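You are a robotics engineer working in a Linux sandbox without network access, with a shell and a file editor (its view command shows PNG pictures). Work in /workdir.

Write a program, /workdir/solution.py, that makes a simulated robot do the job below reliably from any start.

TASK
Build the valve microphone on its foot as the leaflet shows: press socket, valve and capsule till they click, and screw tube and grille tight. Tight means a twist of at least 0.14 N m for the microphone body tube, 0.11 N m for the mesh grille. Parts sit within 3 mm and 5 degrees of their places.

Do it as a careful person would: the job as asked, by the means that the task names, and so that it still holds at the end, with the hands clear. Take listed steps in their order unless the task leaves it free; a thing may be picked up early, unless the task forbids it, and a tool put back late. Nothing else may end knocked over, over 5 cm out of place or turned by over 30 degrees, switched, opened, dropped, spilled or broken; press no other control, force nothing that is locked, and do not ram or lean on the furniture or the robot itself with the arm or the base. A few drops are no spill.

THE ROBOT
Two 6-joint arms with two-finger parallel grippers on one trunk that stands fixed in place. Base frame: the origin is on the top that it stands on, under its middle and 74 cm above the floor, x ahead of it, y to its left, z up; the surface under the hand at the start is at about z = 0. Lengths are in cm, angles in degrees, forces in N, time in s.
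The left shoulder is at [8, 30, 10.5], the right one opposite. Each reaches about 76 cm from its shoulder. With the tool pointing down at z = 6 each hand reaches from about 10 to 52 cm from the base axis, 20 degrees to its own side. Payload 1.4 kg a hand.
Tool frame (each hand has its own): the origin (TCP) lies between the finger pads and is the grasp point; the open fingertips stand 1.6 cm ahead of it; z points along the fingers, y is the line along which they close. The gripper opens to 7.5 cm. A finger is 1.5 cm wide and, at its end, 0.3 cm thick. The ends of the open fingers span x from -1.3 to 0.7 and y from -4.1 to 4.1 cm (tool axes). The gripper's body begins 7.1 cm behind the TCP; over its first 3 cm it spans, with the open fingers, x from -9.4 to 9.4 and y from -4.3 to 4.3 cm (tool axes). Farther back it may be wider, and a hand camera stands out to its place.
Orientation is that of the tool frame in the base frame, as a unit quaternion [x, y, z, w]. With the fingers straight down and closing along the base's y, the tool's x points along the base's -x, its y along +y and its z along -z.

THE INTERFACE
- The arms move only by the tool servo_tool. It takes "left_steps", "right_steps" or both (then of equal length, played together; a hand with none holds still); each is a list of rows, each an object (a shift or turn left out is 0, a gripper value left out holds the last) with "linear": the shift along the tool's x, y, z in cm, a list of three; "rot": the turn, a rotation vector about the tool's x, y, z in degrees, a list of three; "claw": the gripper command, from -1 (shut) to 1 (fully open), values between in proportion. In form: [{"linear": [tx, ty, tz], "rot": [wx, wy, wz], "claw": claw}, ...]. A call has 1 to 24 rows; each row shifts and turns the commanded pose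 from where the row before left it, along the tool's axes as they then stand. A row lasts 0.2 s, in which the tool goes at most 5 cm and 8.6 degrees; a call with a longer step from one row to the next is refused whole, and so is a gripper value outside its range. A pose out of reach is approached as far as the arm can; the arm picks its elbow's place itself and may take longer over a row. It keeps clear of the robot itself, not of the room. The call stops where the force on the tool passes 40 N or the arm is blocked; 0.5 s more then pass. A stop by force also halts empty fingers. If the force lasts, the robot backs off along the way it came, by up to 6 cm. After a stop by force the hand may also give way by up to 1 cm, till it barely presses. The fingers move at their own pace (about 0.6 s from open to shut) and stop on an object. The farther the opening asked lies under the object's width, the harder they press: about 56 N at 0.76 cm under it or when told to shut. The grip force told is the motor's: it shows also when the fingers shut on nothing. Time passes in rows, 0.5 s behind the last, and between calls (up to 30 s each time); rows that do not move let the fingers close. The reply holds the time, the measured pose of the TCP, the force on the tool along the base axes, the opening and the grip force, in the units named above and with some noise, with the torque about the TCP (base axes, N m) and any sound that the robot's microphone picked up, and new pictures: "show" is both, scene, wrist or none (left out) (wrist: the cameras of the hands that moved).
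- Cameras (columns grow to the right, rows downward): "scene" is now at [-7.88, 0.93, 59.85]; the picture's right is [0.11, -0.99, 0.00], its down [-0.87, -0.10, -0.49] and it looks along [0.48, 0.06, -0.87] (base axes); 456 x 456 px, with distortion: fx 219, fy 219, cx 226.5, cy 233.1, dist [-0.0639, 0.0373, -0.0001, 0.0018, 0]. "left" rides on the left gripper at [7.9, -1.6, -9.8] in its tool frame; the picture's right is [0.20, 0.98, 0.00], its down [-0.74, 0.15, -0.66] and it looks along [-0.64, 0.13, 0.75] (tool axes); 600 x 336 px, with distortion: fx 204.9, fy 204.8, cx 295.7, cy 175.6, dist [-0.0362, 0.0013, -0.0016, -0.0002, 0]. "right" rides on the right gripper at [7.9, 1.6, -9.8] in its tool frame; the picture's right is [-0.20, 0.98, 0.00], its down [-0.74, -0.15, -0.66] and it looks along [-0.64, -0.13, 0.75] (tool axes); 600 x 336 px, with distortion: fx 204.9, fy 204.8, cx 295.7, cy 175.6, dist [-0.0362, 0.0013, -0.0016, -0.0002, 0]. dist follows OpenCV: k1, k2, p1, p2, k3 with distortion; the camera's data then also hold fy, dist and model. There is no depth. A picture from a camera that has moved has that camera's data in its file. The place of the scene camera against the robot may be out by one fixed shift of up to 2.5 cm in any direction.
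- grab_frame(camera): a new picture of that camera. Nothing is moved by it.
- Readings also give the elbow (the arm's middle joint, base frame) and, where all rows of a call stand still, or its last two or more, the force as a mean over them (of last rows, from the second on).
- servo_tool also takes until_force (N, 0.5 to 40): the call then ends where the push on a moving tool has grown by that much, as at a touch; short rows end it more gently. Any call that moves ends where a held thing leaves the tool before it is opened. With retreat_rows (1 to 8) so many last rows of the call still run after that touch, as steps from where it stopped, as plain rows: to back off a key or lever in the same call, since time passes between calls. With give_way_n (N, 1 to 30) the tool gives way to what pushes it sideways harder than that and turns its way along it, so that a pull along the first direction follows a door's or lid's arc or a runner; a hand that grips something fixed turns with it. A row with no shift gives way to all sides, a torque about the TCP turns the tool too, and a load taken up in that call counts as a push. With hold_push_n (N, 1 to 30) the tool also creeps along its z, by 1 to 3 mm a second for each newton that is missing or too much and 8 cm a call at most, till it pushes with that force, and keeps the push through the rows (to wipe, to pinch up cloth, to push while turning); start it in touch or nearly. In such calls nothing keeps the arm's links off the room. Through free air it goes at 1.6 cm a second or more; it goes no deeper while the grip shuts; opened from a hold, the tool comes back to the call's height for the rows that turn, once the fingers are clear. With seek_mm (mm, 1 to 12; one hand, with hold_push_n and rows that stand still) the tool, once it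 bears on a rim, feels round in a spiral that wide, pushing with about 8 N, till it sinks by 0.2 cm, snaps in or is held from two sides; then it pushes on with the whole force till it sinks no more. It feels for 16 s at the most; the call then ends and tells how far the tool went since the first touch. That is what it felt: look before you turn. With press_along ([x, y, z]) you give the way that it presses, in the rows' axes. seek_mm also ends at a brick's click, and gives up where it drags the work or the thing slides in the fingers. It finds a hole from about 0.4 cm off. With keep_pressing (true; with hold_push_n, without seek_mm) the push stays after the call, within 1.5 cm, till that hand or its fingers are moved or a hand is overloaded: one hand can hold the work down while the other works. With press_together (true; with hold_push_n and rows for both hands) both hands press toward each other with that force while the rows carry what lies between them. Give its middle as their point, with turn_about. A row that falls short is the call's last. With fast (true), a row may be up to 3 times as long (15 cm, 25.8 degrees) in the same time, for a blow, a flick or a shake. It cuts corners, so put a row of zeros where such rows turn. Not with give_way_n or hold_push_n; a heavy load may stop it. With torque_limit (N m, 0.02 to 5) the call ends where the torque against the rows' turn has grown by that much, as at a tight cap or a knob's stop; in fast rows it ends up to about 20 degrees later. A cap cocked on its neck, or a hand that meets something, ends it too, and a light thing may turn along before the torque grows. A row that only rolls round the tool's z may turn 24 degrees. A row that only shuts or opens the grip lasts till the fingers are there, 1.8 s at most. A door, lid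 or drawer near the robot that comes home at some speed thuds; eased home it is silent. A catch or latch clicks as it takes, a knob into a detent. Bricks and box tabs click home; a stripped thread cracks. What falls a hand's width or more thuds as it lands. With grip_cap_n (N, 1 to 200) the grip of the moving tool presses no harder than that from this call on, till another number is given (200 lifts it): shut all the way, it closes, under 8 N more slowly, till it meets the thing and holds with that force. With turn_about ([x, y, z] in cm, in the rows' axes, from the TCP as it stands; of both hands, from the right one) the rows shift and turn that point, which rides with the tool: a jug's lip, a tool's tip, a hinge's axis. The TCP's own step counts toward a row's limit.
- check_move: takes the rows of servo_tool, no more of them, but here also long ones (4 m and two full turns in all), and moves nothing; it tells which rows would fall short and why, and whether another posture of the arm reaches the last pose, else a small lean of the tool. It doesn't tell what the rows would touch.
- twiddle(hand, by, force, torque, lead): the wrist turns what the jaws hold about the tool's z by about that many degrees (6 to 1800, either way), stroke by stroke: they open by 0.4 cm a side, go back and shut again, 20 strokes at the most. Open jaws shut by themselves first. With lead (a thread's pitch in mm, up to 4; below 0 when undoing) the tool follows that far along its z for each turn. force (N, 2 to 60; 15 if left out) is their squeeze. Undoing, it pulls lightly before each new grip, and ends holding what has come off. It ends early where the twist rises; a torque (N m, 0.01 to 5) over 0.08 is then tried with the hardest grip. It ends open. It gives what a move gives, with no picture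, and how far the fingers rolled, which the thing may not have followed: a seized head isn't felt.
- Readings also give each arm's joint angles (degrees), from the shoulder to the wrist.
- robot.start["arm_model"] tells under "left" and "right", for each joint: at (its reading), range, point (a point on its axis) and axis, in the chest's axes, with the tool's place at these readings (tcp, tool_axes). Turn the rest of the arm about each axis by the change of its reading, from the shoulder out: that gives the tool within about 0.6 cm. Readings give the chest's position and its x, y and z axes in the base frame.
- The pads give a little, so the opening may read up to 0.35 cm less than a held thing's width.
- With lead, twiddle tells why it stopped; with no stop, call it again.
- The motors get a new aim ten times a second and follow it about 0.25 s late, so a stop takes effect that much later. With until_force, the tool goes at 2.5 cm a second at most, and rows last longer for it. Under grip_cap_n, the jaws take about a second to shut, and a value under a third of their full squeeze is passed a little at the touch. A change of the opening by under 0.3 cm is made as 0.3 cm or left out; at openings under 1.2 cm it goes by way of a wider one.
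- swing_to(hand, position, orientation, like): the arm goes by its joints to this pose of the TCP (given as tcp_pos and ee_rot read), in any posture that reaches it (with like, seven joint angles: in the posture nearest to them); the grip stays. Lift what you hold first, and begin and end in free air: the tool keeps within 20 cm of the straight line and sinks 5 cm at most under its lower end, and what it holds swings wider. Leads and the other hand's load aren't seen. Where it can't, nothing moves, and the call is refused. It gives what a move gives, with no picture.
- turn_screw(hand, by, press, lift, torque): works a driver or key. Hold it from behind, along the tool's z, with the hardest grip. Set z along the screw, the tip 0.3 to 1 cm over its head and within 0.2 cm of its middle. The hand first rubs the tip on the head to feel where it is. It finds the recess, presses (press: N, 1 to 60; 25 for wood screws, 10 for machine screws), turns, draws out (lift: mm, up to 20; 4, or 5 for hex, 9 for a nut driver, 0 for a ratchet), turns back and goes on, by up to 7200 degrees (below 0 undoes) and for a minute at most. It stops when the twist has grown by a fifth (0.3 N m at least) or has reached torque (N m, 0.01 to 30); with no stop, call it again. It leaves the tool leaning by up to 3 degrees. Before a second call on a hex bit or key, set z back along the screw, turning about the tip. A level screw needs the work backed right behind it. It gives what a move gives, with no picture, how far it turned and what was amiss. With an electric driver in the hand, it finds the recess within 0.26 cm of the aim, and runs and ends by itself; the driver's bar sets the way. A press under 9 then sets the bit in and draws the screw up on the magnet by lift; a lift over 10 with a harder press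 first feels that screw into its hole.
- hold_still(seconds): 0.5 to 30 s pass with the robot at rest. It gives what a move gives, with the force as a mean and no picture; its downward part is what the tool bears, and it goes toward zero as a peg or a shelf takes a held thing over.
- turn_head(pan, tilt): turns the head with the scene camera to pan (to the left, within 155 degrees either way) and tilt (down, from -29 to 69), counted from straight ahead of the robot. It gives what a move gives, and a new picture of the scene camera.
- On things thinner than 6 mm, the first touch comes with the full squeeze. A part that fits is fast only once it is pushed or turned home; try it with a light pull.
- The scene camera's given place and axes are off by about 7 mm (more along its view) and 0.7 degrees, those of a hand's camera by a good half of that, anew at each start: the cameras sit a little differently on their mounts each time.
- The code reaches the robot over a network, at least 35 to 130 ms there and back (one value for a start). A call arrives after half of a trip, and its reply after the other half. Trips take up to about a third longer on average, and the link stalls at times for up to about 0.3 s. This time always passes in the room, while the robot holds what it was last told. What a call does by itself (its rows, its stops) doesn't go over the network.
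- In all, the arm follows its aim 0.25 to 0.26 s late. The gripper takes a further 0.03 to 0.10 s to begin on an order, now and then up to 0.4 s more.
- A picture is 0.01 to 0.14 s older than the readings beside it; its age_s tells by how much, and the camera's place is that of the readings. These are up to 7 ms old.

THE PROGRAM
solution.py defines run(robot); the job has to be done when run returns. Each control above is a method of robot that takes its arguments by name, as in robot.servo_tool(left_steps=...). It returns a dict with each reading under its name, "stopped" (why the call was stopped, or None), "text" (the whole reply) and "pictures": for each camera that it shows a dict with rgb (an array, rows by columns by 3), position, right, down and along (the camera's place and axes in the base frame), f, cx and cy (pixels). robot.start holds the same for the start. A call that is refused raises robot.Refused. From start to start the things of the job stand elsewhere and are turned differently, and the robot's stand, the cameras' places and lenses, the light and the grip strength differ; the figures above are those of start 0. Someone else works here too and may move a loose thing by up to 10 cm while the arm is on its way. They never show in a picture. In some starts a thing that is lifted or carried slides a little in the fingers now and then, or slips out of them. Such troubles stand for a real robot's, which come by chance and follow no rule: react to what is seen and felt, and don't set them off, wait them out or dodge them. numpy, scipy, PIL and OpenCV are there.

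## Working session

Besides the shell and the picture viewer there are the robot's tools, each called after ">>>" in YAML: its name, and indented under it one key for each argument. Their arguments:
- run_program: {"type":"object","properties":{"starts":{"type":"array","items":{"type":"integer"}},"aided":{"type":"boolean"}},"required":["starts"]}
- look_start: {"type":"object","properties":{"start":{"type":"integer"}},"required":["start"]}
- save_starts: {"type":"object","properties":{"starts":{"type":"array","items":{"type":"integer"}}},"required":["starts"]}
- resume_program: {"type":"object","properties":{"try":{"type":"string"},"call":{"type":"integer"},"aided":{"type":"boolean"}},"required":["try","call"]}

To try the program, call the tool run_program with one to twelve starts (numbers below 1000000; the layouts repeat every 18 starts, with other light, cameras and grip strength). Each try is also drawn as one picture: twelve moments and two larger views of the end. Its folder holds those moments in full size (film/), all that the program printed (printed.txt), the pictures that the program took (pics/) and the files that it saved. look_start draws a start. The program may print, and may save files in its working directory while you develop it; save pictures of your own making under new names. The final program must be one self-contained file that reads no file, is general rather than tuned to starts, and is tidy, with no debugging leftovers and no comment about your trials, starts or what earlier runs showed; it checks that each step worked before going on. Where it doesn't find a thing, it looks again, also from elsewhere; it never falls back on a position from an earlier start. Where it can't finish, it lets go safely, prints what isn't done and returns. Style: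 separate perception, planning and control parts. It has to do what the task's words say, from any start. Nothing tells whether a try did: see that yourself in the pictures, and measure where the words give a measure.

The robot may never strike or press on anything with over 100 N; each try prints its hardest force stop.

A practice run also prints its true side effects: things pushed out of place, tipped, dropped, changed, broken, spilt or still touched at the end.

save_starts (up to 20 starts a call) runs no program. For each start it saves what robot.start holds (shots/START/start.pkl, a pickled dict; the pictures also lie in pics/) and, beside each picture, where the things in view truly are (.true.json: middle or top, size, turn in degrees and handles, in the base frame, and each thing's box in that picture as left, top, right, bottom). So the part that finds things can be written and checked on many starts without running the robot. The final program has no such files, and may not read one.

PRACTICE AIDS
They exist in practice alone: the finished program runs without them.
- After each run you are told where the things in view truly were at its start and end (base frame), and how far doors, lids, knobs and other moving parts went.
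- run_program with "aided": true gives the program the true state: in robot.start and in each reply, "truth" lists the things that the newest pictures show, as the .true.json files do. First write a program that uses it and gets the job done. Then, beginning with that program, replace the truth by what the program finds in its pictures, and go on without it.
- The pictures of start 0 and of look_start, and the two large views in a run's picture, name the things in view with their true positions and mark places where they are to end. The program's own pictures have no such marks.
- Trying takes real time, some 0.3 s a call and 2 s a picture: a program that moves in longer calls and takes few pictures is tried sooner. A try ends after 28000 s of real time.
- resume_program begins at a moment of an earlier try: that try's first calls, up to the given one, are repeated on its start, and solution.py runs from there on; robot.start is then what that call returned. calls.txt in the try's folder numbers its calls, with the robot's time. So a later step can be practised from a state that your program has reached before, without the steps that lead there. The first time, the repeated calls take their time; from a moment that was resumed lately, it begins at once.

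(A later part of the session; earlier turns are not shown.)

```bash
cd /workdir/dev; cat src/a0_head.py src/a_geom.py src/b_solid.py src/b_things.py
```

```text
"""Builds the valve microphone on its foot."""

import itertools

import cv2
import numpy as np
from scipy import ndimage
from scipy.spatial import ConvexHull
from scipy.spatial.transform import Rotation

# ======================================================================================================
# Geometry: poses are 4 x 4 matrices, lengths are in cm and angles in degrees
# ======================================================================================================

X, Y, Z = np.eye(3)
DOWN = np.diag([-1.0, 1.0, -1.0])


def unit(v):
    v = np.asarray(v, float)
    return v / np.maximum(np.linalg.norm(v, axis=-1, keepdims=True), 1e-12)


def norm(v):
    return np.linalg.norm(v, axis=-1)


def rot(vector):
    """The rotation matrix of a rotation vector."""
    return Rotation.from_rotvec(np.asarray(vector, float), degrees=True).as_matrix()


def rotvec(matrix):
    return Rotation.from_matrix(matrix).as_rotvec(degrees=True)


def nearest_rotation(matrix):
    u, _, vt = np.linalg.svd(matrix)
    return u @ vt


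def pose(position=(0, 0, 0), rotation=None):
    out = np.eye(4)
    out[:3, 3] = position
    if rotation is not None:
        out[:3, :3] = rotation
    return out


def inv(T):
    return pose(-T[:3, :3].T @ T[:3, 3], T[:3, :3].T)


def apply(T, points):
    return np.asarray(points, float) @ T[:3, :3].T + T[:3, 3]


def shifted(T, shift):
    return pose(T[:3, 3] + shift, T[:3, :3])


def nudged(T, twist):
    """T shifted by twist[:3] and turned about its own origin by twist[3:], both along the outer axes."""
    return pose(T[:3, 3] + twist[:3], rot(twist[3:]) @ T[:3, :3])


def difference(T, reference):
    """The twist that nudges the reference into T."""
    return np.r_[T[:3, 3] - reference[:3, 3], rotvec(T[:3, :3] @ reference[:3, :3].T)]


def turned_about(T, point, vector):
    R = rot(vector)
    return pose(point + R @ (T[:3, 3] - point), R @ T[:3, :3])


def angle_between(a, b):
    return float(np.degrees(np.arccos(np.clip(unit(a) @ unit(b), -1, 1))))


def turn_between(a, b):
    """The smallest rotation vector that takes direction a to direction b."""
    axis = np.cross(a, b)
    if norm(axis) < 1e-9:
        axis = np.cross(a, X if abs(a[0]) < 0.9 else Y)
    return unit(axis) * angle_between(a, b)


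def along(position, axis):
    """A pose whose z is the given axis."""
    return pose(position, rot(turn_between(Z, unit(axis))))


def heading(angle):
    return np.array([np.cos(np.radians(angle)), np.sin(np.radians(angle)), 0.0])


def bearing(v):
    return float(np.degrees(np.arctan2(v[1], v[0])))


def cross_matrix(a):
    return np.array([[0, -a[2], a[1]], [a[2], 0, -a[0]], [-a[1], a[0], 0.0]])


def cylinder_distance(points, base, axis, radius, length):
    """Signed distance from a solid cylinder."""
    offset = points - base
    height = offset @ axis
    radial = np.sqrt(np.maximum((offset * offset).sum(-1) - height * height, 0)) - radius
    axial = np.abs(height - length / 2) - length / 2
    return np.hypot(np.maximum(radial, 0), np.maximum(axial, 0)) + np.minimum(np.maximum(radial, axial), 0)


def box_distance(points, T, half):
    outside = np.abs((points - T[:3, 3]) @ T[:3, :3]) - half
    return norm(np.maximum(outside, 0)) + np.minimum(outside.max(-1), 0)

# ======================================================================================================
# Shapes
# ======================================================================================================


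class Solid:
    """A turned part. Its outline runs from the axis at the bottom, round the outside, to the axis at the top.

    A row holds a corner's radius and height, how plainly that corner shows as an edge, and the paint from there on.
    """

    def __init__(self, *outline, inside=None):
        self.inside = inside
        self.corners = np.array([row[:2] for row in outline], float)
        self.plain = np.array([row[2] for row in outline], float)
        self.paints = [row[3] for row in outline[:-1]]
        self.runs = np.diff(self.corners, axis=0)
        self.normals = unit(self.runs[:, ::-1] * [1, -1])
        self.sides = np.vstack([self.normals[:1], self.normals, self.normals[-1:]])
        self.radius, self.length = self.corners.max(0)

    @staticmethod
    def _spun(flat, angles):
        return np.column_stack([flat[:, 0] * np.cos(angles), flat[:, 0] * np.sin(angles), flat[:, 1]])

    def _counts(self, spacing):
        return np.ceil(2 * np.pi * self.corners[:, 0] / spacing).astype(int)

    def _along_outline(self, spacing):
        counts = np.ceil(norm(self.runs) / spacing).astype(int)
        index = np.repeat(np.arange(len(counts)), counts)
        share = np.concatenate([(np.arange(n) + 0.5) / n for n in counts])
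        return index, self.corners[index] + share[:, None] * self.runs[index], (norm(self.runs) / counts)[index]

    def edges(self, eye, spacing):
        """Points, tangents and weights of the creases and outlines seen from the eye, in own axes."""
        index = np.repeat(np.arange(len(self.corners)), self._counts(spacing))
        angles = np.concatenate([np.arange(n) * 2 * np.pi / max(n, 1) for n in self._counts(spacing)])
        creases = self._spun(self.corners[index], angles)
        facing = [(self._spun(self.sides[index + k], angles) * (eye - creases)).sum(1) for k in (0, 1)]
        plain = np.where(facing[0] * facing[1] < 0, 1.0, self.plain[index])
        index, angles, creases, plain = (a[plain > 0] for a in (index, angles, creases, plain))
        crease_normals = self._spun(unit(self.sides[index] + self.sides[index + 1]), angles)
        crease_tangents = np.column_stack([-np.sin(angles), np.cos(angles), 0 * angles])
        run, flat, lengths = self._along_outline(spacing)
        normal = self.normals[run]
        with np.errstate(divide="ignore", invalid="ignore"):
            cosine = ((flat - [0, eye[2]]) * normal).sum(1) / (normal[:, 0] * norm(eye[:2]))
        grazed = np.tile(np.flatnonzero((np.abs(cosine) < 1) & (normal[:, 0] > 0)), 2)
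        turn = np.arctan2(eye[1], eye[0]) + np.arccos(cosine[grazed]) * np.repeat([1, -1], len(grazed) // 2)
        limbs, limb_normals = self._spun(flat[grazed], turn), self._spun(normal[grazed], turn)
        points, normals = np.vstack([creases, limbs]), np.vstack([crease_normals, limb_normals])
        tangents = np.vstack([crease_tangents, unit(np.cross(limb_normals, limbs - eye))])
        weights = np.r_[plain, lengths[grazed] / spacing]
        seen = ~self.hides(points + 0.02 * normals, eye)
        found = points[seen], tangents[seen], weights[seen]
        if self.inside:
            return tuple(np.concatenate(pair) for pair in zip(found, self.inside.edges(eye, 1.5 * spacing)))
        return found

    def cast(self, origins, directions):
        """How far along each ray the surface is first met, and on which run of the outline."""
        across, up = self.normals.T
        p, d = origins[..., None], directions[..., None]
        level = (self.corners[:-1] * self.normals).sum(1) - up * p[..., 2, :]
        a = across ** 2 * (d[..., 0, :] ** 2 + d[..., 1, :] ** 2) - (up * d[..., 2, :]) ** 2
        b = across ** 2 * (p[..., 0, :] * d[..., 0, :] + p[..., 1, :] * d[..., 1, :]) + up * d[..., 2, :] * level
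        c = across ** 2 * (p[..., 0, :] ** 2 + p[..., 1, :] ** 2) - level ** 2
        square = b * b - a * c
        a = np.where(np.abs(a) < 1e-12, 1e-12, a)
        nearest = np.full(square.shape, np.inf)
        for sign in (1, -1):
            t = (-b + sign * np.sqrt(np.maximum(square, 0))) / a
            r = np.hypot(p[..., 0, :] + t * d[..., 0, :], p[..., 1, :] + t * d[..., 1, :]) - self.corners[:-1, 0]
            z = p[..., 2, :] + t * d[..., 2, :] - self.corners[:-1, 1]
            share = (r * self.runs[:, 0] + z * self.runs[:, 1]) / (self.runs ** 2).sum(1)
            met = (t > 0) & (share >= 0) & (share <= 1) & (np.abs(r * across + z * up) < 1e-3)
            nearest = np.where(met, np.minimum(nearest, t), nearest)
        return nearest.min(-1), nearest.argmin(-1)

    def hides(self, points, eye):
        """Which of the points this solid hides from the eye, all in its own axes."""
        towards, middle = unit(eye - points), Z * self.length / 2
        near = norm(np.cross(middle - points, towards)) < np.hypot(self.radius, self.length / 2)
        hidden = np.zeros(len(points), bool)
        hidden[near] = self.cast(points[near], towards[near])[0] < norm(eye - points[near])
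        return hidden


    def skin(self, spacing):
        """Points spread over the surface: the points, their normals, their runs and the area that each stands for."""
        run, flat, lengths = self._along_outline(spacing)
        counts = np.ceil(2 * np.pi * flat[:, 0] / spacing).astype(int)
        index = np.repeat(np.arange(len(run)), counts)
        angles = np.concatenate([(np.arange(n) + k % 2 / 2) * 2 * np.pi / n for k, n in enumerate(counts)])
        areas = (2 * np.pi * flat[:, 0] * lengths / counts)[index]
        return self._spun(flat[index], angles), self._spun(self.normals[run[index]], angles), run[index], areas


class Convex:
    """The convex hull of some points."""

    def __init__(self, points):
        self.planes = np.unique(ConvexHull(points).equations.round(6), axis=0)

    def _heights(self, points):
        return points @ self.planes[:, :3].T + self.planes[:, 3]

    def distance(self, points):
        return self._heights(points).max(-1)

    def hides(self, points, eye, margin=0.12):
        start, end = self._heights(eye) - margin, self._heights(points) - margin
        crossing = start / np.where(start == end, 1e-9, start - end)
        enter = np.where(start > 0, np.where(end < 0, crossing, np.inf), 0).max(-1)
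        return enter < np.where((start <= 0) & (end > 0), crossing, 1).min(-1)


class Balls:
    def __init__(self, middles, radii):
        self.middles, self.radii = middles, radii

    def distance(self, points):
        squares = (points ** 2).sum(-1)[..., None] - 2 * points @ self.middles.T + (self.middles ** 2).sum(-1)
        return (np.sqrt(np.maximum(squares, 0)) - self.radii).min(-1)

    def hides(self, points, eye):
        middles = self.middles - eye
        reach = np.clip(unit(points - eye) @ middles.T, 0, norm(points - eye)[:, None])
        gaps = (middles ** 2).sum(1) - 2 * reach * (unit(points - eye) @ middles.T) + reach ** 2
        return (gaps < self.radii ** 2).any(1)


def box(low, high):
    return Convex(np.array(list(itertools.product(*zip(low, high))), float))
BOARD_TOP = 1.1
BOARD_HALF = np.array([12.5, 33.0, 0])
FELT_HALF = np.array([12.16, 32.69, 0])
RING_PLACE = np.array([-4.97, 13.02, BOARD_TOP])
RING = Solid((1.0, 0, 0.5, "white"), (1.41, 0, 0.8, "white"), (1.41, 0.5, 1, "white"), (1.0, 0.5, 1, "white"),
             (1.0, 0, 0, None))
SOLIDS = {
    "foot": Solid((0, 0, 0, "iron"), (5.74, 0, 0.6, "iron"), (5.74, 1.12, 0.6, "iron"), (2.33, 1.8, 0.3, "steel"),
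                  (2.33, 2.84, 0.5, "steel"), (1.95, 2.84, 0.7, "brass"), (1.95, 4.08, 1, "brass"),
                  (1.43, 4.08, 1, "brass"), (1.43, 3.05, 0.7, "steel"), (0, 3.05, 0, None)),
    "transformer": Solid((0, 0, 0, "steel"), (1.28, 0, 0.5, "steel"), (1.28, 0.77, 1, "red"), (1.28, 1.97, 1, "steel"),
                         (1.28, 2.63, 0.6, "steel"), (1.2, 2.79, 0.8, "steel"), (0, 2.79, 0, None)),
    "socket": Solid((0, 0, 0, "white"), (1.75, 0, 1, "white"), (1.75, 1.11, 0.6, "white"), (1.3, 1.2, 0.4, "white"),
                    (1.3, 1.76, 1, "white"), (0.85, 1.76, 1, "white"), (0.85, 1.1, 0.3, "white"), (0, 1.1, 0, None)),
    "valve": Solid((0, 0.65, 0, "black"), (1.0, 0.65, 1, "glass"), (1.0, 4.15, 0, "glass"), (0.95, 4.3, 0.5, "mirror"),
                   (0.8, 4.6, 0, "mirror"), (0.3, 4.87, 0, "mirror"), (0, 4.9, 0, None),
                   inside=Solid((0, 1.13, 0, None), (0.97, 1.13, 0.7, None), (0.59, 1.14, 0.5, None),
                                (0.59, 3.8, 0, None), (0.97, 3.81, 0.7, None), (0, 3.82, 0, None))),
    "tube": Solid((1.37, 9.3, 0, "tube"), (2.16, 9.3, 0, "tube"), (2.16, 0, 0.7, "tube"), (2.32, 0, 1, "tube"),
                  (2.32, 1.21, 1, "red"), (2.32, 1.69, 1, "tube"), (2.32, 9.54, 1, "brass"), (1.97, 9.54, 0.6, "brass"),
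                  (1.97, 10.28, 0.8, "brass"), (1.37, 10.28, 1, "brass"), (1.37, 9.3, 0, None)),
    "capsule": Solid((0, 0, 0, "black"), (1.25, 0, 1, "black"), (1.25, 0.87, 0, "brass"), (1.62, 0.87, 1, "brass"),
                     (1.62, 2.12, 0.7, "brass"), (1.56, 2.22, 0.3, "brass"), (1.25, 2.22, 1, "brass"),
                     (0, 2.22, 0, None)),
    "grille": Solid((0, 0, 0, "steel"), (2.34, 0, 0.5, "steel"), (2.33, 1.2, 0.5, "steel"), (2.31, 3.6, 0.6, "steel"),
                    (2.22, 4.0, 0, "steel"), (1.87, 4.45, 0, "steel"), (1.44, 4.68, 0, "steel"), (0, 4.73, 0, None)),
    "foam": Solid((0, 0, 0, "orange"), (2.88, 0, 1, "orange"), (2.88, 4.27, 0, "orange"), (2.26, 5.08, 0, "orange"),
                  (1.47, 5.43, 0, "orange"), (0, 5.5, 0, None)),
}

# A finger in the tool's axes, y counted outward from its pad: its outline as the hand's camera sees it, and its bulk.
FINGER_OUTLINE = np.array([(0.67, 2.41, -5.29), (0.73, 2.1, -4.61), (0.72, 0.69, -1.18), (0.7, 0.44, 0.3),
                           (0.68, 0.24, 1.53), (0.66, 0, 1.59), (-0.41, 0, 1.65), (-1.21, 0, 0.8), (-1.86, 0, 0),
                           (-2.53, 0, -1), (-3.23, 0, -2), (-4.06, 0, -3.2)])
FINGER_POINTS = np.array([(x, y, z) for z, back, thick in (
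    (1.6, -0.5, 0.3), (0.8, -1.25, 0.4), (0, -1.9, 0.5), (-1.2, -2.8, 0.75), (-2.2, -3.6, 1.15), (-3.2, -4.6, 1.55),
    (-4.4, -6.6, 2.1), (-5.4, -9.0, 2.45), (-7.2, -9.4, 2.5))
    for x in np.linspace(back, 0.7, int((0.7 - back) / 1.7) + 2) for y in (0, thick)])
HAND_BALLS = np.array([(x, y, -8.3, 1.4) for x in (-8, -5.6, -3.2, -0.7) for y in (-3, 0, 3)]
                      + [(-4.4, 0, z, 3.1) for z in (-10.5, -13, -15.5, -18)]
                      + [(-8, 0, -11, 1.6), (1, 0, -12, 1.0), (3.5, 0, -12, 1.0), (6, 0, -11.8, 1.2)])
CAMERA_BALL = np.array([8.5, -1.6, -10.5, 2.2])
```

```bash
cd /workdir/dev; cat src/c_view.py src/d_arm.py
```

```text
# ======================================================================================================
# Perception: fitting known shapes to the edges in pictures
# ======================================================================================================

FIXED = np.zeros((6, 0))


class Guess:
    """A pose in its parent's frame that may be off. Each column of the spread is a twist of one standard deviation."""

    def __init__(self, local, spread=FIXED, parent=None):
        self.start, self.local, self.spread, self.parent = local, local, spread, parent
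        self.steps, self.doubt = np.zeros(spread.shape[1]), np.eye(spread.shape[1])

    @property
    def T(self):
        return self.parent.T @ self.local if self.parent else self.local

    @property
    def covariance(self):
        return self.spread @ self.doubt @ self.spread.T

    def chain(self):
        return [self] + (self.parent.chain() if self.parent else [])

    def twists(self):
        return np.kron(np.eye(2), self.parent.T[:3, :3]) @ self.spread if self.parent else self.spread

    def move_to(self, steps):
        self.steps, self.local = steps, nudged(self.start, self.spread @ steps)


def root_of(covariance):
    values, vectors = np.linalg.eigh(covariance)
    return (vectors * np.sqrt(np.maximum(values, 0)))[:, values > 1e-10]


class View:
    """A picture, its lens, and where its camera was."""

    def __init__(self, picture, guess):
        self.rgb = picture["rgb"]
        self.smooth = cv2.GaussianBlur(self.rgb.astype(np.float32), (0, 0), 0.6)
        self.size = np.array(self.rgb.shape[1::-1])
        self.focal = np.array([picture["f"], picture.get("fy", picture["f"])], float)
        self.centre = np.array([picture["cx"], picture["cy"]], float)
        self.distortion = np.array(picture.get("dist", np.zeros(5)), float)
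        self.guess = guess

    @property
    def T(self):
        return self.guess.T

    @property
    def eye(self):
        return self.T[:3, 3]

    def depth(self, points):
        T = self.T
        return (points - T[:3, 3]) @ T[:3, 2]

    def project(self, points):
        T = self.T
        local = (points - T[:3, 3]) @ T[:3, :3]
        depth = np.maximum(local[..., 2], 1e-3)
        x, y = local[..., 0] / depth, local[..., 1] / depth
        k1, k2, p1, p2, k3 = self.distortion
        square = np.minimum(x * x + y * y, 4.5)
        gain = 1 + square * (k1 + square * (k2 + square * k3))
        bent = [x * gain + 2 * p1 * x * y + p2 * (square + 2 * x * x),
                y * gain + 2 * p2 * x * y + p1 * (square + 2 * y * y)]
        return np.stack(bent, -1) * self.focal + self.centre

    def rays(self, pixels):
        matrix = np.array([[self.focal[0], 0, self.centre[0]], [0, self.focal[1], self.centre[1]], [0, 0, 1]])
        flat = cv2.undistortPointsIter(np.asarray(pixels, float).reshape(-1, 1, 2), matrix, self.distortion,
                                       None, None, (3, 20, 1e-3)).reshape(-1, 2)
        return unit(np.column_stack([flat, np.ones(len(flat))])) @ self.T[:3, :3].T

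    def on_plane(self, pixels, height):
        rays = self.rays(pixels)
        return self.eye + rays * ((height - self.eye[2]) / np.minimum(rays[:, 2:], -1e-3))

    def shows(self, points, border=3):
        pixels = self.project(points)
        return (self.depth(points) > 1) & (pixels > border).all(-1) & (pixels < self.size - 1 - border).all(-1)

    def colours(self, pixels):
        grid = pixels.reshape(len(pixels), -1, 2).astype(np.float32)
        found = cv2.remap(self.smooth, grid, None, cv2.INTER_LINEAR, borderMode=cv2.BORDER_REPLICATE)
        return found.reshape(*pixels.shape[:-1], 3)


def blueness(colours):
    return (colours[..., 2] - colours[..., 0]) / (colours[..., 2] + colours[..., 0] + 10)


def any_step(before, change, after):
    """How plain a step of colour is. A mere change of shade counts less than one of hue."""
    level = (before + after) / 2
    shade = (change * unit(level)).sum(-1)
    return np.sqrt(np.maximum((change * change).sum(-1) - 0.88 * shade ** 2, 0)) / (norm(level) + 30)


def felt_step(before, change, after):
    """How plainly the blue felt gives way to wood."""
    fits = (blueness(before) > blueness(after) + 0.15) & (blueness(before) > -0.05) & (after[..., 0] > before[..., 0])
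    return fits * (change[..., 0] - change[..., 2]) / (norm(before + after) / 2 + 30) / 2


class EdgeSearch:
    """The steps of colour found across the edges of one item in one view, up to some pixels to either side."""

    def __init__(self, view, item, points, tangents, weights, reach):
        self.view, self.item, self.points = view, item, points
        self.pixels = view.project(points)
        forward = unit(view.project(points + 0.02 * tangents) - self.pixels)
        self.normals = forward[:, ::-1] * [-1, 1]
        offsets = np.arange(-reach - 3, reach + 3.1, 0.5)
        lines = self.pixels[:, None] + offsets[:, None] * self.normals[:, None]
        colours = sum(view.colours(lines + k * forward[:, None]) for k in (-1, 0, 1)) / 3
        plain = item.step(colours[:, :-12], colours[:, 7:-5] - colours[:, 5:-7], colours[:, 12:])
        left, middle, right = plain[:, :-2], plain[:, 1:-1], plain[:, 2:]
        peaks = np.where((middle >= left) & (middle > right), middle, 0)
        places = offsets[7:-7] + 0.25 * (left - right) / np.minimum(left - 2 * middle + right, -1e-9)
        best = np.argsort(-peaks, axis=1)[:, :6]
        self.offsets = np.take_along_axis(places, best, 1).clip(-reach, reach)
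        excess = np.maximum(np.take_along_axis(peaks, best, 1) - 0.006, 0)
        self.strengths = excess / (excess + 0.025)
        self.weights = weights
        self.slopes = np.stack([((view.project(points + 1e-3 * e) - self.pixels) * self.normals).sum(1) * 1e3
                                for e in np.eye(3)], 1)

    def jacobian(self, guess):
        twist = np.hstack([self.slopes, np.radians(np.cross(self.points - guess.T[:3, 3], self.slopes))])
        return twist @ guess.twists()

    def matches(self, predicted, blur):
        """For edges expected at these offsets: the offsets of the steps that suit them, and how well they do."""
        suit = self.strengths * np.exp(-0.5 * ((self.offsets - predicted[:, None]) / blur) ** 2)
        total = suit.sum(1)
        return (suit * self.offsets).sum(1) / (total + 1e-9), np.minimum(total, 1)


class Item:
    """A solid at a guessed pose."""

    step = staticmethod(any_step)

    def __init__(self, solid, guess):
        self.solid, self.guess = solid, guess

    @property
    def middle(self):
        return apply(self.guess.T, Z * self.solid.length / 2)

    def edges(self, view):
        T = self.guess.T
        spacing = max(norm(self.middle - view.eye), 6) * 3 / view.focal[0]
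        points, tangents, weights = self.solid.edges(apply(inv(T), view.eye), spacing)
        return apply(T, points), tangents @ T[:3, :3].T, weights

    def hides(self, points, eye):
        back = inv(self.guess.T)
        return self.solid.hides(apply(back, points), apply(back, eye))


def search_edges(view, item, blockers, reach):
    points, tangents, weights = item.edges(view)
    seen = view.shows(points)
    for blocker in blockers:
        if blocker is not item and seen.any():
            seen[seen] = ~blocker.hides(points[seen], view.eye)
    return EdgeSearch(view, item, points[seen], tangents[seen], weights[seen], reach) if seen.sum() > 3 else None


def adjust(sightings, reaches):
    """Moves the guessed poses of views and items till the items' edges lie on steps of colour.

    A sighting is a view, an item and the things that may hide it. Returns each item's support: the mean suit of its
    edges, and how much edge there was to judge by.
    """
    guesses = list({id(g): g for view, item, _ in sightings for g in view.guess.chain() + item.guess.chain()}.values())
    ends = np.cumsum([0] + [len(g.steps) for g in guesses])
    slots = {id(g): slice(a, b) for g, a, b in zip(guesses, ends, ends[1:])}
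    support = {item: np.zeros(2) for _, item, _ in sightings}
    for reach in reaches:
        searches = [s for s in (search_edges(*sighting, reach) for sighting in sightings) if s]
        jacobians = []
        for search in searches:
            J = np.zeros((len(search.points), ends[-1]))
            for sign, end in ((1, search.item.guess), (-1, search.view.guess)):
                for guess in end.chain():
                    J[:, slots[id(guess)]] += sign * search.jacobian(guess)
            jacobians.append(J)
        steps, change = np.concatenate([g.steps for g in guesses]), np.zeros(ends[-1])
        for blur in np.geomspace(reach / 2.2, max(reach / 5, 0.6), 5):
            stiffness, pull = np.eye(ends[-1]), -steps
            for search, J in zip(searches, jacobians):
                target, suit = search.matches(J @ change, blur)
                weighted = J.T * (search.weights * suit / (suit + 0.25) / (1 + 1.6 * blur * blur))
                stiffness, pull = stiffness + weighted @ J, pull + weighted @ target
            change = np.linalg.solve(stiffness, pull)
        doubt = np.linalg.inv(stiffness)
        for guess in guesses:
            slot = slots[id(guess)]
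            guess.move_to((steps + change)[slot])
            guess.doubt = doubt[slot, slot]
    for search, J in zip(searches, jacobians):
        support[search.item] += [search.weights @ search.matches(J @ change, 0.7)[1], search.weights.sum()]
    return {item: (total / max(amount, 1), amount) for item, (total, amount) in support.items()}


class Felt:
    """The outline of the kit board's blue top."""

    step = staticmethod(felt_step)

    def __init__(self, guess):
        self.guess = guess
        corners = np.array([[-1, -1, 0], [1, -1, 0], [1, 1, 0], [-1, 1, 0], [-1, -1, 0]]) * FELT_HALF + Z * BOARD_TOP
        sides = [(a, b, int(norm(b - a) / 0.4)) for a, b in zip(corners, corners[1:])]
        self.points = np.vstack([a + (b - a) * (np.arange(n)[:, None] + 0.5) / n for a, b, n in sides])
        self.tangents = np.vstack([np.tile(unit(b - a), (n, 1)) for a, b, n in sides])

    def edges(self, view):
        points, tangents = apply(self.guess.T, self.points), self.tangents @ self.guess.T[:3, :3].T
        lengths = norm(view.project(points + 0.4 * tangents) - view.project(points))
        return points, tangents, np.minimum(lengths / 3, 1.5)



class Fingers:
    """A gripper as its own camera sees it."""

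    step = staticmethod(any_step)

    def __init__(self, guess, width):
        self.guess, self.width = guess, width
        shift = [0, width / 2, 0]
        self.hulls = [Convex((FINGER_POINTS[chosen] + shift) * [1, side, 1]) for side in (1, -1)
                      for chosen in (FINGER_POINTS[:, 2] >= -1.2, FINGER_POINTS[:, 2] <= -1.2)]
        self.hulls.append(box([-9.4, -6.5, -10], [1.0, 6.5, -6.4]))

    def edges(self, view):
        points, tangents = [], []
        for side in (1, -1):
            wire = (FINGER_OUTLINE + [0, self.width / 2, 0]) * [1, side, 1]
            for a, b in zip(wire, wire[1:]):
                count = max(int(norm(b - a) / 0.2), 2)
                points += [a + (b - a) * (k + 0.5) / count for k in range(count)]
                tangents += [unit(b - a)] * count
        T = self.guess.T
        return apply(T, points), np.array(tangents) @ T[:3, :3].T, np.ones(len(points))

    def hides(self, points, eye):
        back = inv(self.guess.T)
        return np.any([hull.hides(apply(back, points), apply(back, eye)) for hull in self.hulls], axis=0)
# ======================================================================================================
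# Planning: the arms' reach
# ======================================================================================================

MIDDLE_POSTURE = np.array([0.0, 0, 105, 60, 90, 0])
BACKLASH = np.array([0.19, 0.04, 0.02, 0.05, 0.1, 0.11])


class Arm:
    """One arm's joints and links. Its errors (joint zeros, joint gains, base pose, tool pose) are learnt from looks."""

    def __init__(self, model, chest):
        self.real = [i for i, axis in enumerate(model["axis"]) if norm(axis) > 0.5]
        self.home = np.array(model["at"])[self.real]
        self.limits = np.array(model["range"])[self.real]
        self.limits[1:5] = self.limits[1:5].clip([[-26], [-180], [-180], [15]], [[180], [144], [180], [165]])
        self.points = np.array(model["point"])[self.real] + chest
        self.axes = unit(np.array(model["axis"])[self.real])
        self.tool = pose(np.array(model["tcp"]) + chest, nearest_rotation(np.array(model["tool_axes"]).T))
        self.side = np.sign(self.points[0, 1])
        self.base = self.points[0] * [1, 1, 0]
        self._cross = np.array([cross_matrix(axis) for axis in self.axes])
        shoulder, elbow, wrist, knuckle = self.points[1:5]
        outward = unit(wrist - elbow)
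        links = [(1, shoulder + s * (elbow - shoulder), 4.5) for s in np.linspace(0.5, 1, 4)]
        links += [(2, elbow + s * (wrist - elbow) + 2.5 * (1 - s) * np.cross(outward, Y), 5.5 - 1.5 * s)
                  for s in np.linspace(0, 1, 7)]
        links += [(3, (wrist + knuckle) / 2 + [2, 0, 0], 3.2), (3, knuckle + [1.5, 0, 0], 3.5)]
        self._links = [np.array(column) for column in zip(*links)]
        self.set_errors(np.zeros(24))
        root = np.diag(np.r_[0.4, 0.4, 0.4, 2.8, 1.8, 2.8, [0.002] * 6, [0.4] * 3, [0.55] * 3, [0.1] * 3, [0.3] * 3])
        root[12:15, :6] = -self.jacobians(self.home)[1][0, :3] @ root[:6, :6]
        self.covariance = root @ root.T

    def set_errors(self, errors):
        self.errors = errors
        self._base_error = nudged(pose(self.base), errors[12:18]) @ pose(-self.base)
        self._tool = self.tool @ nudged(np.eye(4), errors[18:])

    def error_twists(self, q):
        """The tool's twist for a unit of each error."""
        tools, J = self.jacobians(q)
        base = np.eye(6)
        base[:3, 3:] = -np.radians(cross_matrix(tools[0, :3, 3] - self.base))
        return np.hstack([J[0], J[0] * (q - MIDDLE_POSTURE), base, np.kron(np.eye(2), tools[0, :3, :3])])

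    def _motions(self, q):
        """For each posture and joint, the motion of what follows that joint from the home posture."""
        q = np.atleast_2d(q)
        angles = np.radians(q + self.errors[:6] + self.errors[6:12] * (q - MIDDLE_POSTURE) - self.home)[..., None, None]
        R = np.eye(3) + np.sin(angles) * self._cross + (1 - np.cos(angles)) * (self._cross @ self._cross)
        T = np.tile(np.eye(4), (len(R), 6, 1, 1))
        T[..., :3, :3] = R
        T[..., :3, 3] = self.points - np.einsum("njab,jb->nja", R, self.points)
        T[:, 0] = self._base_error @ T[:, 0]
        for joint in range(1, 6):
            T[:, joint] = T[:, joint - 1] @ T[:, joint]
        return T

    def forward(self, q):
        tools = self._motions(q)[:, 5] @ self._tool
        return tools if np.ndim(q) > 1 else tools[0]

    def jacobians(self, q):
        """The tool's poses and their twists for a degree of each joint."""
        T = self._motions(q)
        tools = T[:, 5] @ self._tool
        axes = np.einsum("njab,jb->nja", T[..., :3, :3], self.axes)
        points = np.einsum("njab,jb->nja", T[..., :3, :3], self.points) + T[..., :3, 3]
        linear = np.radians(np.cross(axes, tools[:, None, :3, 3] - points))
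        return tools, np.concatenate([linear, axes], -1).transpose(0, 2, 1)

    def inverse(self, targets, seed=None):
        """Postures for a stack of tool poses, and the least room to a joint limit (negative if out of reach)."""
        targets = np.asarray(targets).reshape(-1, 4, 4)
        q = np.array(np.broadcast_to(self._seed(targets) if seed is None else seed, (len(targets), 6)))
        scale, misses = np.array([1, 1, 1, 0.25, 0.25, 0.25]), np.ones(len(q))
        for _ in range(30):
            busy = np.flatnonzero(misses > 1e-3)
            if not len(busy):
                break
            tools, J = self.jacobians(q[busy])
            turn = rotvec(targets[busy, :3, :3] @ tools[:, :3, :3].transpose(0, 2, 1))
            error = np.hstack([targets[busy, :3, 3] - tools[:, :3, 3], turn]) * scale
            misses[busy] = np.abs(error).max(1)
            J = J * scale[:, None]
            Jt = J.transpose(0, 2, 1)
            step = np.linalg.solve(Jt @ J + 2e-4 * np.eye(6), Jt @ error[..., None])[..., 0]
            q[busy] += step * np.minimum(1, 25 / np.abs(step).max(1, keepdims=True).clip(1e-9))
            q[:, 5] = (q[:, 5] + 180) % 360 - 180
            q[:, :5] = q[:, :5].clip(self.limits[:5, 0] - 12, self.limits[:5, 1] + 12)
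        return q, np.where(misses < 0.02, self.room(q), -90.0)

    def _seed(self, targets):
        q = np.tile([0.0, 10, 95, 60, 90, 0], (len(targets), 1))
        wrists = targets[:, :3, 3] - 4.4 * targets[:, :3, 0] - 16 * targets[:, :3, 2] - self.base
        q[:, 0] = np.degrees(np.arctan2(wrists[:, 1], wrists[:, 0])) * self.axes[0, 2]
        return q

    def room(self, q):
        return np.minimum(q - self.limits[:, 0], self.limits[:, 1] - q).min(-1)

    def balls(self, q):
        """Balls that cover the links and the gripper's body: middles for each posture, and radii."""
        joints, middles, radii = self._links
        T = self._motions(q)
        links = np.einsum("nkab,kb->nka", T[:, joints, :3, :3], middles) + T[..., :3, 3][:, joints]
        body = np.vstack([HAND_BALLS, CAMERA_BALL * [1, self.side, 1, 1]])
        return np.concatenate([links, carried(T[:, 5] @ self._tool, body[:, :3])], 1), np.r_[radii, body[:, 3]]


def carried(poses, points):
    """The points as each of the poses carries them."""
    return points @ poses[:, :3, :3].transpose(0, 2, 1) + poses[:, None, :3, 3]


def finger_points(width):
    finger = FINGER_POINTS + [0, width / 2, 0]
    return np.vstack([finger, finger * [1, -1, 1]])
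```

```bash
cd /workdir/dev; cat src/e_scene.py src/f_plan.py src/g_hand.py src/h_job.py zdev.py x_survey.py build.sh
```

```text
# ======================================================================================================
# Perception: where the board, the parts and the hands are
# ======================================================================================================

LEAFLET = Convex([(x, y, z) for y in (-27, 33) for x, z in ((13.2, 0), (22.8, 27), (60, 27), (60, 0))])
BESIDE_BOARD = box([-13, 34.5, 0], [25, 70, 9])
UNSEEN_PARTS = box([-19, -35, 0], [14, 35, 12])


def camera_pose(picture):
    axes = np.column_stack([picture["right"], picture["down"], picture["along"]])
    return pose(picture["position"], nearest_rotation(axes))


class Shot:
    """A picture, and how the hands stood when it was taken."""

    def __init__(self, camera, picture, hands):
        self.picture = picture
        self.hand = next((hand for hand in hands if hand.name == camera), None)
        self.stances = {hand: (hand.posture, hand.width) for hand in hands}


class Scene:
    """What is known of the work place. Its frame is fixed to the board as the head's camera first shows it."""

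    def __init__(self, hands):
        self.hands = hands
        self.parts = {name: Part(name) for name in SOLIDS}
        self.board, self.origin, self.head_error = pose(), np.zeros(3), np.zeros(6)
        self.fixtures = [LEAFLET, BESIDE_BOARD, UNSEEN_PARTS]

    def standing(self):
        """The parts whose place is known and that are in no hand."""
        return [part for part in self.parts.values() if part.local is not None and part.hand is None]

    def find_board(self, shot):
        camera = Guess(camera_pose(shot.picture), np.diag([0.05, 0.05, 1.6, 0.7, 0.7, 0.05]))
        view = self._view(shot, camera)
        xs, ys = np.arange(0, 60, 0.5), np.arange(-55, 65, 0.5)
        ground = np.stack([*np.meshgrid(xs, ys, indexing="ij"), np.full((len(xs), len(ys)), BOARD_TOP)], -1)
        hue = blueness(view.colours(view.project(ground)))
        hidden = np.any([thing.hides(ground.reshape(-1, 3), view.eye) for thing in view.blockers], axis=0)
        votes = np.tanh(10 * (hue - 0.04)) * (view.shows(ground) & ~hidden.reshape(hue.shape))
        tried = []
        for yaw in range(-16, 17, 2):
            patch = np.stack([*np.mgrid[-20:20.1:0.5, -38:38.1:0.5]], -1) @ rot([0, 0, yaw])[:2, :2]
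            sums = cv2.filter2D(votes, -1, (np.abs(patch) < FELT_HALF[:2]).all(-1).astype(float),
                                borderType=cv2.BORDER_CONSTANT)
            tried.append((sums.max(), yaw, ground.reshape(-1, 3)[sums.argmax()] * [1, 1, 0]))
        score, yaw, middle = max(tried, key=lambda entry: entry[0])
        felt = Felt(Guess(pose(middle, rot([0, 0, yaw])), np.diag([2.0, 2, 0, 0, 0, 3])))
        support = adjust([(view, felt, view.blockers)], (14, 8, 4, 2))[felt][0]
        self.board, self.head_error = felt.guess.T, camera.spread @ camera.steps
        return support > 0.25

    def calibrate(self, shots):
        """Learns where each hand's camera sits from its fingers, then each arm's errors from the felt's outline."""
        for hand in self.hands:
            own = [shot for shot in shots if shot.hand is hand]
            self._find_mount(hand, own)
            hand.arm.covariance[12:18, 12:18] += np.diag([1.6, 1.6, 0, 0, 0, 0.9]) ** 2
            for shot in own:
                self.locate(shot)
        shifts = [hand.arm.forward(hand.arm.home) - hand.motors.forward(hand.arm.home) for hand in self.hands]
        self.origin = np.mean(shifts, axis=0)[:3, 3] * [1, 1, 0]

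    @staticmethod
    def _find_mount(hand, shots):
        spread = np.kron(np.eye(2), hand.mount[:3, :3]) @ np.diag([0.25, 0.25, 0.5, 0.25, 0.25, 0.25])
        tried = []
        for start in ((0, 0, 0), (0, 0, 1.5), (0, 0, -1.5), (0, 1.5, 0), (0, -1.5, 0), (1.5, 0, 0), (-1.5, 0, 0)):
            mount = Guess(hand.mount, spread)
            mount.move_to(np.r_[start, 0, 0, 0])
            sightings = [(View(shot.picture, mount), Fingers(Guess(pose()), shot.stances[hand][1]), []) for shot in shots]
            tried.append((sum(suit for suit, _ in adjust(sightings, (14, 8, 4, 2)).values()), mount.T))
        hand.mount = max(tried, key=lambda entry: entry[0])[1]

    def _view(self, shot, camera):
        """The view of a shot, with the robot's own parts as what may hide things."""
        view = View(shot.picture, camera)
        view.blockers = []
        for hand, (posture, width) in shot.stances.items():
            if hand is shot.hand:
                view.blockers.append(Fingers(camera.parent, width))
            else:
                middles, radii = hand.arm.balls(posture)
                fingers = apply(hand.arm.forward(posture), finger_points(width)[::3])
                view.blockers.append(Balls(np.vstack([middles[0], fingers]), np.r_[radii, 0 * fingers[:, 0]] + 1.0))
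        return view

    def view(self, shot, drift=0.1):
        """The view of a shot as the arm's errors, or the head's, are known now. The joints may have drifted since."""
        hand = shot.hand
        if hand is None:
            camera = nudged(camera_pose(shot.picture), self.head_error)
            return self._view(shot, Guess(camera, np.diag([3, 3, 3, 3, 3, 3]) * drift))
        posture = shot.stances[hand][0]
        root = root_of(hand.arm.covariance + np.diag(np.r_[[drift] * 6, [0] * 12, [drift / 5] * 3, [0] * 3]) ** 2)
        tool = Guess(hand.arm.forward(posture), hand.arm.error_twists(posture) @ root)
        tool.root = root
        return self._view(shot, Guess(hand.mount, FIXED, tool))

    def landmarks(self):
        return [Felt(Guess(self.board)), Item(RING, Guess(self.board @ pose(RING_PLACE)))]

    def locate(self, shot):
        """Learns the arm's errors from the felt's outline alone, starting from several guesses."""
        tried, rng = [], np.random.default_rng(0)
        for attempt in range(8):
            view, felt = self.view(shot), Felt(Guess(self.board))
            tool = view.guess.parent
            doubt = np.sqrt(np.trace(tool.covariance[3:, 3:]))
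            tool.move_to(rng.normal(size=len(tool.steps)) * (attempt > 0))
            suit, amount = adjust([(view, felt, view.blockers)], (40, 25, 14, 8, 4, 2) if doubt > 1.5 else (14, 8, 4, 2))[felt]
            tried.append((suit * amount - tool.steps @ tool.steps, tool))
            if suit > 0.5 and amount > 100:
                break
        score, tool = max(tried, key=lambda entry: entry[0])
        if score > 25:
            self._learn(shot.hand.arm, tool)
        return score

    @staticmethod
    def _learn(arm, tool):
        arm.set_errors(arm.errors + tool.root @ tool.steps)
        arm.covariance = tool.root @ tool.doubt @ tool.root.T


class Part:
    def __init__(self, name):
        self.name, self.solid = name, SOLIDS[name]
        self.local = self.hand = None
# ======================================================================================================
# Planning: clearance and paths
# ======================================================================================================


class Room:
    """What one hand has to keep clear of, with its fingers at some opening and with what it carries."""

    def __init__(self, scene, hand, width, load=None, leave_out=()):
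        self.arm, self.scene = hand.arm, scene
        self.points = finger_points(width) if load is None else np.vstack([finger_points(width), load])
        self.cylinders = [cylinder for part in scene.standing() if part not in leave_out for cylinder in part.cylinders()]
        self.cylinders.append((apply(scene.board, RING_PLACE), Z, RING.radius, RING.length))
        self.cylinders.append((scene.origin, Z, 6.5, 70))
        other = hand.other
        middles, radii = other.arm.balls(other.posture)
        fingers = apply(other.T, finger_points(other.width)[::3])
        self.other_arm = Balls(np.vstack([middles[0], fingers]), np.r_[radii, np.ones(len(fingers))] + 1.5)

    def _distance(self, points):
        on_board = apply(inv(self.scene.board), points)
        distances = [points[..., 2], box_distance(on_board, pose(), BOARD_HALF + Z * BOARD_TOP)]
        distances += [fixture.distance(on_board) for fixture in self.scene.fixtures]
        distances += [cylinder_distance(points, *cylinder) for cylinder in self.cylinders]
        return np.min(distances, axis=0)

    def clearance(self, postures):
        """For each posture, the least gap of the fingers and the load, or of the rest less an allowance."""
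        postures = np.atleast_2d(postures)
        points = carried(self.arm.forward(postures), self.points)
        middles, radii = self.arm.balls(postures)
        own_base = cylinder_distance(middles[:, 11:], self.arm.base, Z, 6.0, 15.0) - radii[11:]
        bulk = np.minimum(self._distance(middles), self.other_arm.distance(middles)) - radii
        fine = np.minimum(self._distance(points).min(1), self.other_arm.distance(points[:, ::3]).min(1))
        return np.minimum(fine, np.minimum(bulk.min(1), own_base.min(1)) - 0.6)

    def passable(self, start, end, margin):
        """Whether the straight way between two postures keeps the margin, or at least that of its ends."""
        line = np.linspace(start, end, int(np.abs(end - start).max() / 2) + 3)
        if len(line) > 12 and self.clearance(line[3:-3:4]).min() < -3:
            return False
        gaps = self.clearance(line)
        steps = np.arange(len(line))
        return bool((gaps >= np.minimum(margin, np.minimum(gaps[0] + 0.1 * steps, gaps[-1] + 0.1 * steps[::-1]) - 0.15)).all())

    def route(self, start, goal, rng, margin=1.8):
        """Postures from start to goal with a free straight way between each two, or None."""
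        if self.passable(start, goal, margin):
            return [start, goal]
        trees = [[start]], [[goal]]
        for attempt in range(260):
            grown, met = trees[attempt % 2], trees[1 - attempt % 2]
            way = grown[rng.integers(len(grown)) if attempt > 30 else 0]
            spread = min(3 + attempt / 6, 22) * np.array([1, 0.7, 0.7, 1.2, 1, 1.5])
            step = rng.uniform(0, 0.4) * (met[0][0] - way[-1]) + rng.normal(0, spread) + rng.uniform() * np.array([0, -12, -22, 0, 0, 0])
            via = np.clip(way[-1] + step, self.arm.limits[:, 0] + 3, self.arm.limits[:, 1] - 3)
            if self.clearance(via)[0] < margin or not self.passable(way[-1], via, margin):
                continue
            grown.append(way + [via])
            for rest in [met[0]] + sorted(met[1:], key=lambda other: norm(other[-1] - via))[:3]:
                if self.passable(via, rest[-1], margin):
                    joined = grown[-1] + rest[::-1]
                    return self._shortened(joined[::-1] if attempt % 2 else joined, margin)
        return None

    def _shortened(self, way, margin):
        for skip in range(len(way) - 1, 1, -1):
            for first in range(len(way) - skip):
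                if self.passable(way[first], way[first + skip], margin):
                    return self._shortened(way[:first + 1] + way[first + skip:], margin)
        return way


def pointing(yaw, pitch):
    """The tool turned from straight down so that its camera looks toward the yaw, its fingers pitched that way."""
    return rot([0, 0, yaw]) @ rot([0, -pitch, 0]) @ DOWN


def choose_viewpoint(scene, hand, room, spots, wanted, rng):
    """The posture whose camera best shows the spots that are still wanted, and how well it shows each of them."""
    count = 500
    places = spots[rng.choice(len(spots), count, p=wanted / wanted.sum())] * [1, 1, 0]
    yaws = [bearing(place - hand.arm.base) + rng.uniform(-110, 110) for place in places]
    targets = [pose(place + heading(yaw) * rng.uniform(-5, 7) + Z * rng.uniform(9, 22), pointing(yaw, rng.uniform(-15, 15)))
               for place, yaw in zip(places, yaws)]
    postures, reach = hand.arm.inverse(targets)
    postures = postures[reach > 5]
    postures = postures[room.clearance(postures) > 2.2][:120] if len(postures) else postures
    if not len(postures):
        return None, np.zeros(len(spots))
    fingers, shown = Fingers(Guess(pose()), hand.width), []
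    for T in hand.arm.forward(postures):
        in_tool = apply(inv(T), spots)
        seen = apply(inv(hand.mount), in_tool)
        framed = (np.abs(seen[:, :2]) < seen[:, 2:] * [1.25, 0.72]).all(1) & ~fingers.hides(in_tool, hand.mount[:3, 3])
        rays = spots - apply(T, hand.mount[:3, 3])
        shown.append(framed * np.minimum(30 / norm(rays), 1) ** 2 * np.minimum(-1.3 * unit(rays)[:, 2], 1))
    best = np.argmax(np.array(shown) @ wanted)
    return postures[best], shown[best]
# ======================================================================================================
# Control: the two hands
# ======================================================================================================

FULL_OPENING = 7.5
FRICTION_LAG = np.array([0.27, 0.6, 0.6, 0.5, 0.55, 0.55])


class Trouble(Exception):
    """A step did not work out."""


class Body:
    """The robot and its latest reply."""

    def __init__(self, robot):
        self.robot, self.reply = robot, robot.start
        self.left, self.right = self.hands = [Hand(self, name) for name in ("left", "right")]
        self.left.other, self.right.other = self.right, self.left

    def call(self, control, **arguments):
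        try:
            self.reply = getattr(self.robot, control)(**arguments)
        except self.robot.Refused as refusal:
            raise Trouble(f"the robot refused a call: {refusal}")
        for hand in self.hands:
            hand.read(self.reply)
        return self.reply

    def shoot(self, camera):
        return Shot(camera, self.call("grab_frame", camera=camera)["pictures"][camera], self.hands)


class Hand:
    """Moves one arm. It follows how far the joints lag behind their command and where they stand in their play."""

    def __init__(self, body, name):
        start = body.robot.start
        self.body, self.name, self.other = body, name, None
        self.arm, self.motors = (Arm(start["arm_model"][name], np.array(start["chest position"])) for _ in range(2))
        self.lag, self.play = np.zeros(6), np.zeros(6)
        self.read(start)
        self.mount = inv(self.motors.forward(self.q)) @ camera_pose(start["pictures"][name])

    def read(self, reply):
        told = pose(reply[self.name + "_tcp_pos"], Rotation.from_quat(reply[self.name + "_ee_rot"]).as_matrix())
        self.q = self.motors.inverse(told, np.array(reply[self.name + "_joint angles"])[self.arm.real])[0][0]
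        self.width = reply[self.name + "_width"]
        self.force = np.array(reply[self.name + "_wrist_force"])
        self.torque = np.array(reply[self.name + "_torque"])

    @property
    def posture(self):
        return self.q - self.play

    @property
    def T(self):
        return self.arm.forward(self.posture)

    def servo(self, rows, **options):
        return self.body.call("servo_tool", **{self.name + "_steps": rows}, **options)

    def follow(self, postures, **options):
        """Runs through the postures, one a row, each joint led by what friction and play take from it."""
        for first in range(0, len(postures), 23):
            chunk, before = postures[first:first + 23], self.q
            aims, reached, lead = [self.q + self.lag], self.posture, self.lag + self.play
            for posture in chunk:
                moving = np.abs(posture - reached) > 0.03
                lead = np.where(moving, np.sign(posture - reached) * (FRICTION_LAG + BACKLASH), lead)
                reached = np.where(moving, posture, reached)
                aims.append(reached + lead)
            tools = self.motors.forward(np.array(aims))
            steps = [inv(a) @ b for a, b in zip(tools, tools[1:])]
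            rows = [{"linear": step[:3, 3].tolist(), "rot": rotvec(step[:3, :3]).tolist()} for step in steps]
            reply = self.servo(rows + [{"linear": [0, 0, 0]}], **options)
            self.lag = np.where(np.abs(aims[-1] - aims[0]) > 0.01, lead * FRICTION_LAG / (FRICTION_LAG + BACKLASH), self.lag)
            self.play = np.where(len(chunk) > 3 and np.abs(chunk[-1] - chunk[0]) > 1, np.sign(lead) * BACKLASH,
                                 np.clip(self.play + self.q - before, -BACKLASH, BACKLASH))
            if reply["stopped"]:
                return False
        return True

    def travel(self, way):
        """Goes along straight lines between postures, easing into and out of each."""
        for start, end in zip(way, way[1:]):
            tools = self.arm.forward(np.linspace(start, end, 9))
            turn = sum(norm(difference(b, a)[3:]) for a, b in zip(tools, tools[1:]))
            length = norm(np.diff(tools[:, :3, 3], axis=0)).sum()
            count = int(max(length / 2.4, turn / 4.8, np.abs(end - start).max() / 5)) + 4
            pace = np.cumsum(np.minimum(np.minimum(np.arange(count) + 1, count - np.arange(count)), 3))
            if not self.follow(start + (end - start) * pace[:, None] / pace[-1]):
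                raise Trouble(f"the {self.name} arm was stopped on its way")

    def line_to(self, target, step):
        """Postures along the straight line of the tool to the target."""
        T = self.T
        twist = difference(target, T)
        count = int(max(norm(twist[:3]), norm(twist[3:]) / 4) / step) + 1
        postures, reach = self.arm.inverse([nudged(T, twist * (k + 1) / count) for k in range(count)], self.posture)
        if reach.min() < -0.5:
            raise Trouble(f"the {self.name} hand cannot reach")
        return postures

    def glide(self, target, tolerance=0.1, step=0.6, tries=4):
        """Moves the tool straight to the target and corrects until its fingertips are within the tolerance."""
        for _ in range(tries):
            if not self.follow(self.line_to(target, step)):
                raise Trouble(f"the {self.name} hand met something")
            error = difference(target, self.T)
            if norm(error[:3]) + 0.04 * norm(error[3:]) < tolerance:
                break

    def set_opening(self, width, force=200):
        self.servo([{"claw": float(np.clip(2 * width / FULL_OPENING - 1, -1, 1))}, {"linear": [0, 0, 0]}], grip_cap_n=force)
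class Job:
    def __init__(self, robot):
        self.body = Body(robot)
        self.hands = self.body.hands
        self.scene = Scene(self.hands)
        self.rng = np.random.default_rng(0)

    def go(self, hand, posture, room):
        way = room.route(hand.posture, posture, self.rng)
        if way is None:
            raise Trouble(f"the {hand.name} arm finds no free way")
        hand.travel(way)

    def park(self, hand):
        posture = np.array([-35, -12, 90, 75, 90, 0])
        self.go(hand, posture, Room(self.scene, hand, hand.width))

    def survey(self):
        shots = [Shot(name, picture, self.hands) for name, picture in self.body.reply["pictures"].items()]
        self.scene.find_board(next(shot for shot in shots if shot.hand is None))
        for hand in self.hands:
            hand.travel([hand.posture, np.array([0, -10, 92, 80, 90, 0])])
        spots = apply(self.scene.board, [(x, y, 2.5) for x in range(-18, 13, 2) for y in range(-34, 35, 2)])
        wanted = np.ones(len(spots))
        for hand in self.hands:
            self.park(hand.other)
            for _ in range(3):
                room = Room(self.scene, hand, hand.width)
                posture, shown = choose_viewpoint(self.scene, hand, room, spots, wanted, self.rng)
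                self.go(hand, posture, room)
                shots.append(self.body.shoot(hand.name))
                wanted *= 1 - 0.8 * shown
        self.park(hand)
        shots.append(self.body.shoot("scene"))
        self.scene.calibrate(shots)
        return shots
import pickle, time
class Logged:
    def __init__(s,robot): s.r=robot; s.start=robot.start; s.Refused=robot.Refused; s.log=[('start',{},robot.start)]
    def __getattr__(s,n):
        def f(**k):
            o=getattr(s.r,n)(**k); s.log.append((n,k,o)); return o
        return f
def run(robot):
    np.set_printoptions(precision=2,suppress=True,linewidth=200)
    r=Logged(robot)
    try: dev_main(r)
    finally: pickle.dump(r.log,open('log.pkl','wb'))
def dev_main(r):
    j=Job(r); shots=j.survey()
    pickle.dump([(s.hand.name if s.hand else 'scene',s.picture,{h.name:v for h,v in s.stances.items()}) for s in shots],open('shots.pkl','wb'))
    b=[t for t in r.start['truth'] if 'board' in t['name']][0]
    print(j.scene.board[:2,3]-b['centre'][:2],j.scene.origin,len(r.log),r.log[-1][2]['time'])
    for h in j.hands: print(h.arm.errors[:6],h.arm.errors[12:18])
#!/bin/bash
# build.sh [extra dev files]
cd /workdir; python - "$@" <<'P'
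import sys,glob
parts=[open(f).read().strip('\n') for f in sorted(glob.glob('dev/src/*.py'))+sys.argv[1:]]
open('solution.py','w').write('\n\n\n'.join(parts)+'\n'); compile(open('solution.py').read(),'s','exec')
P
```

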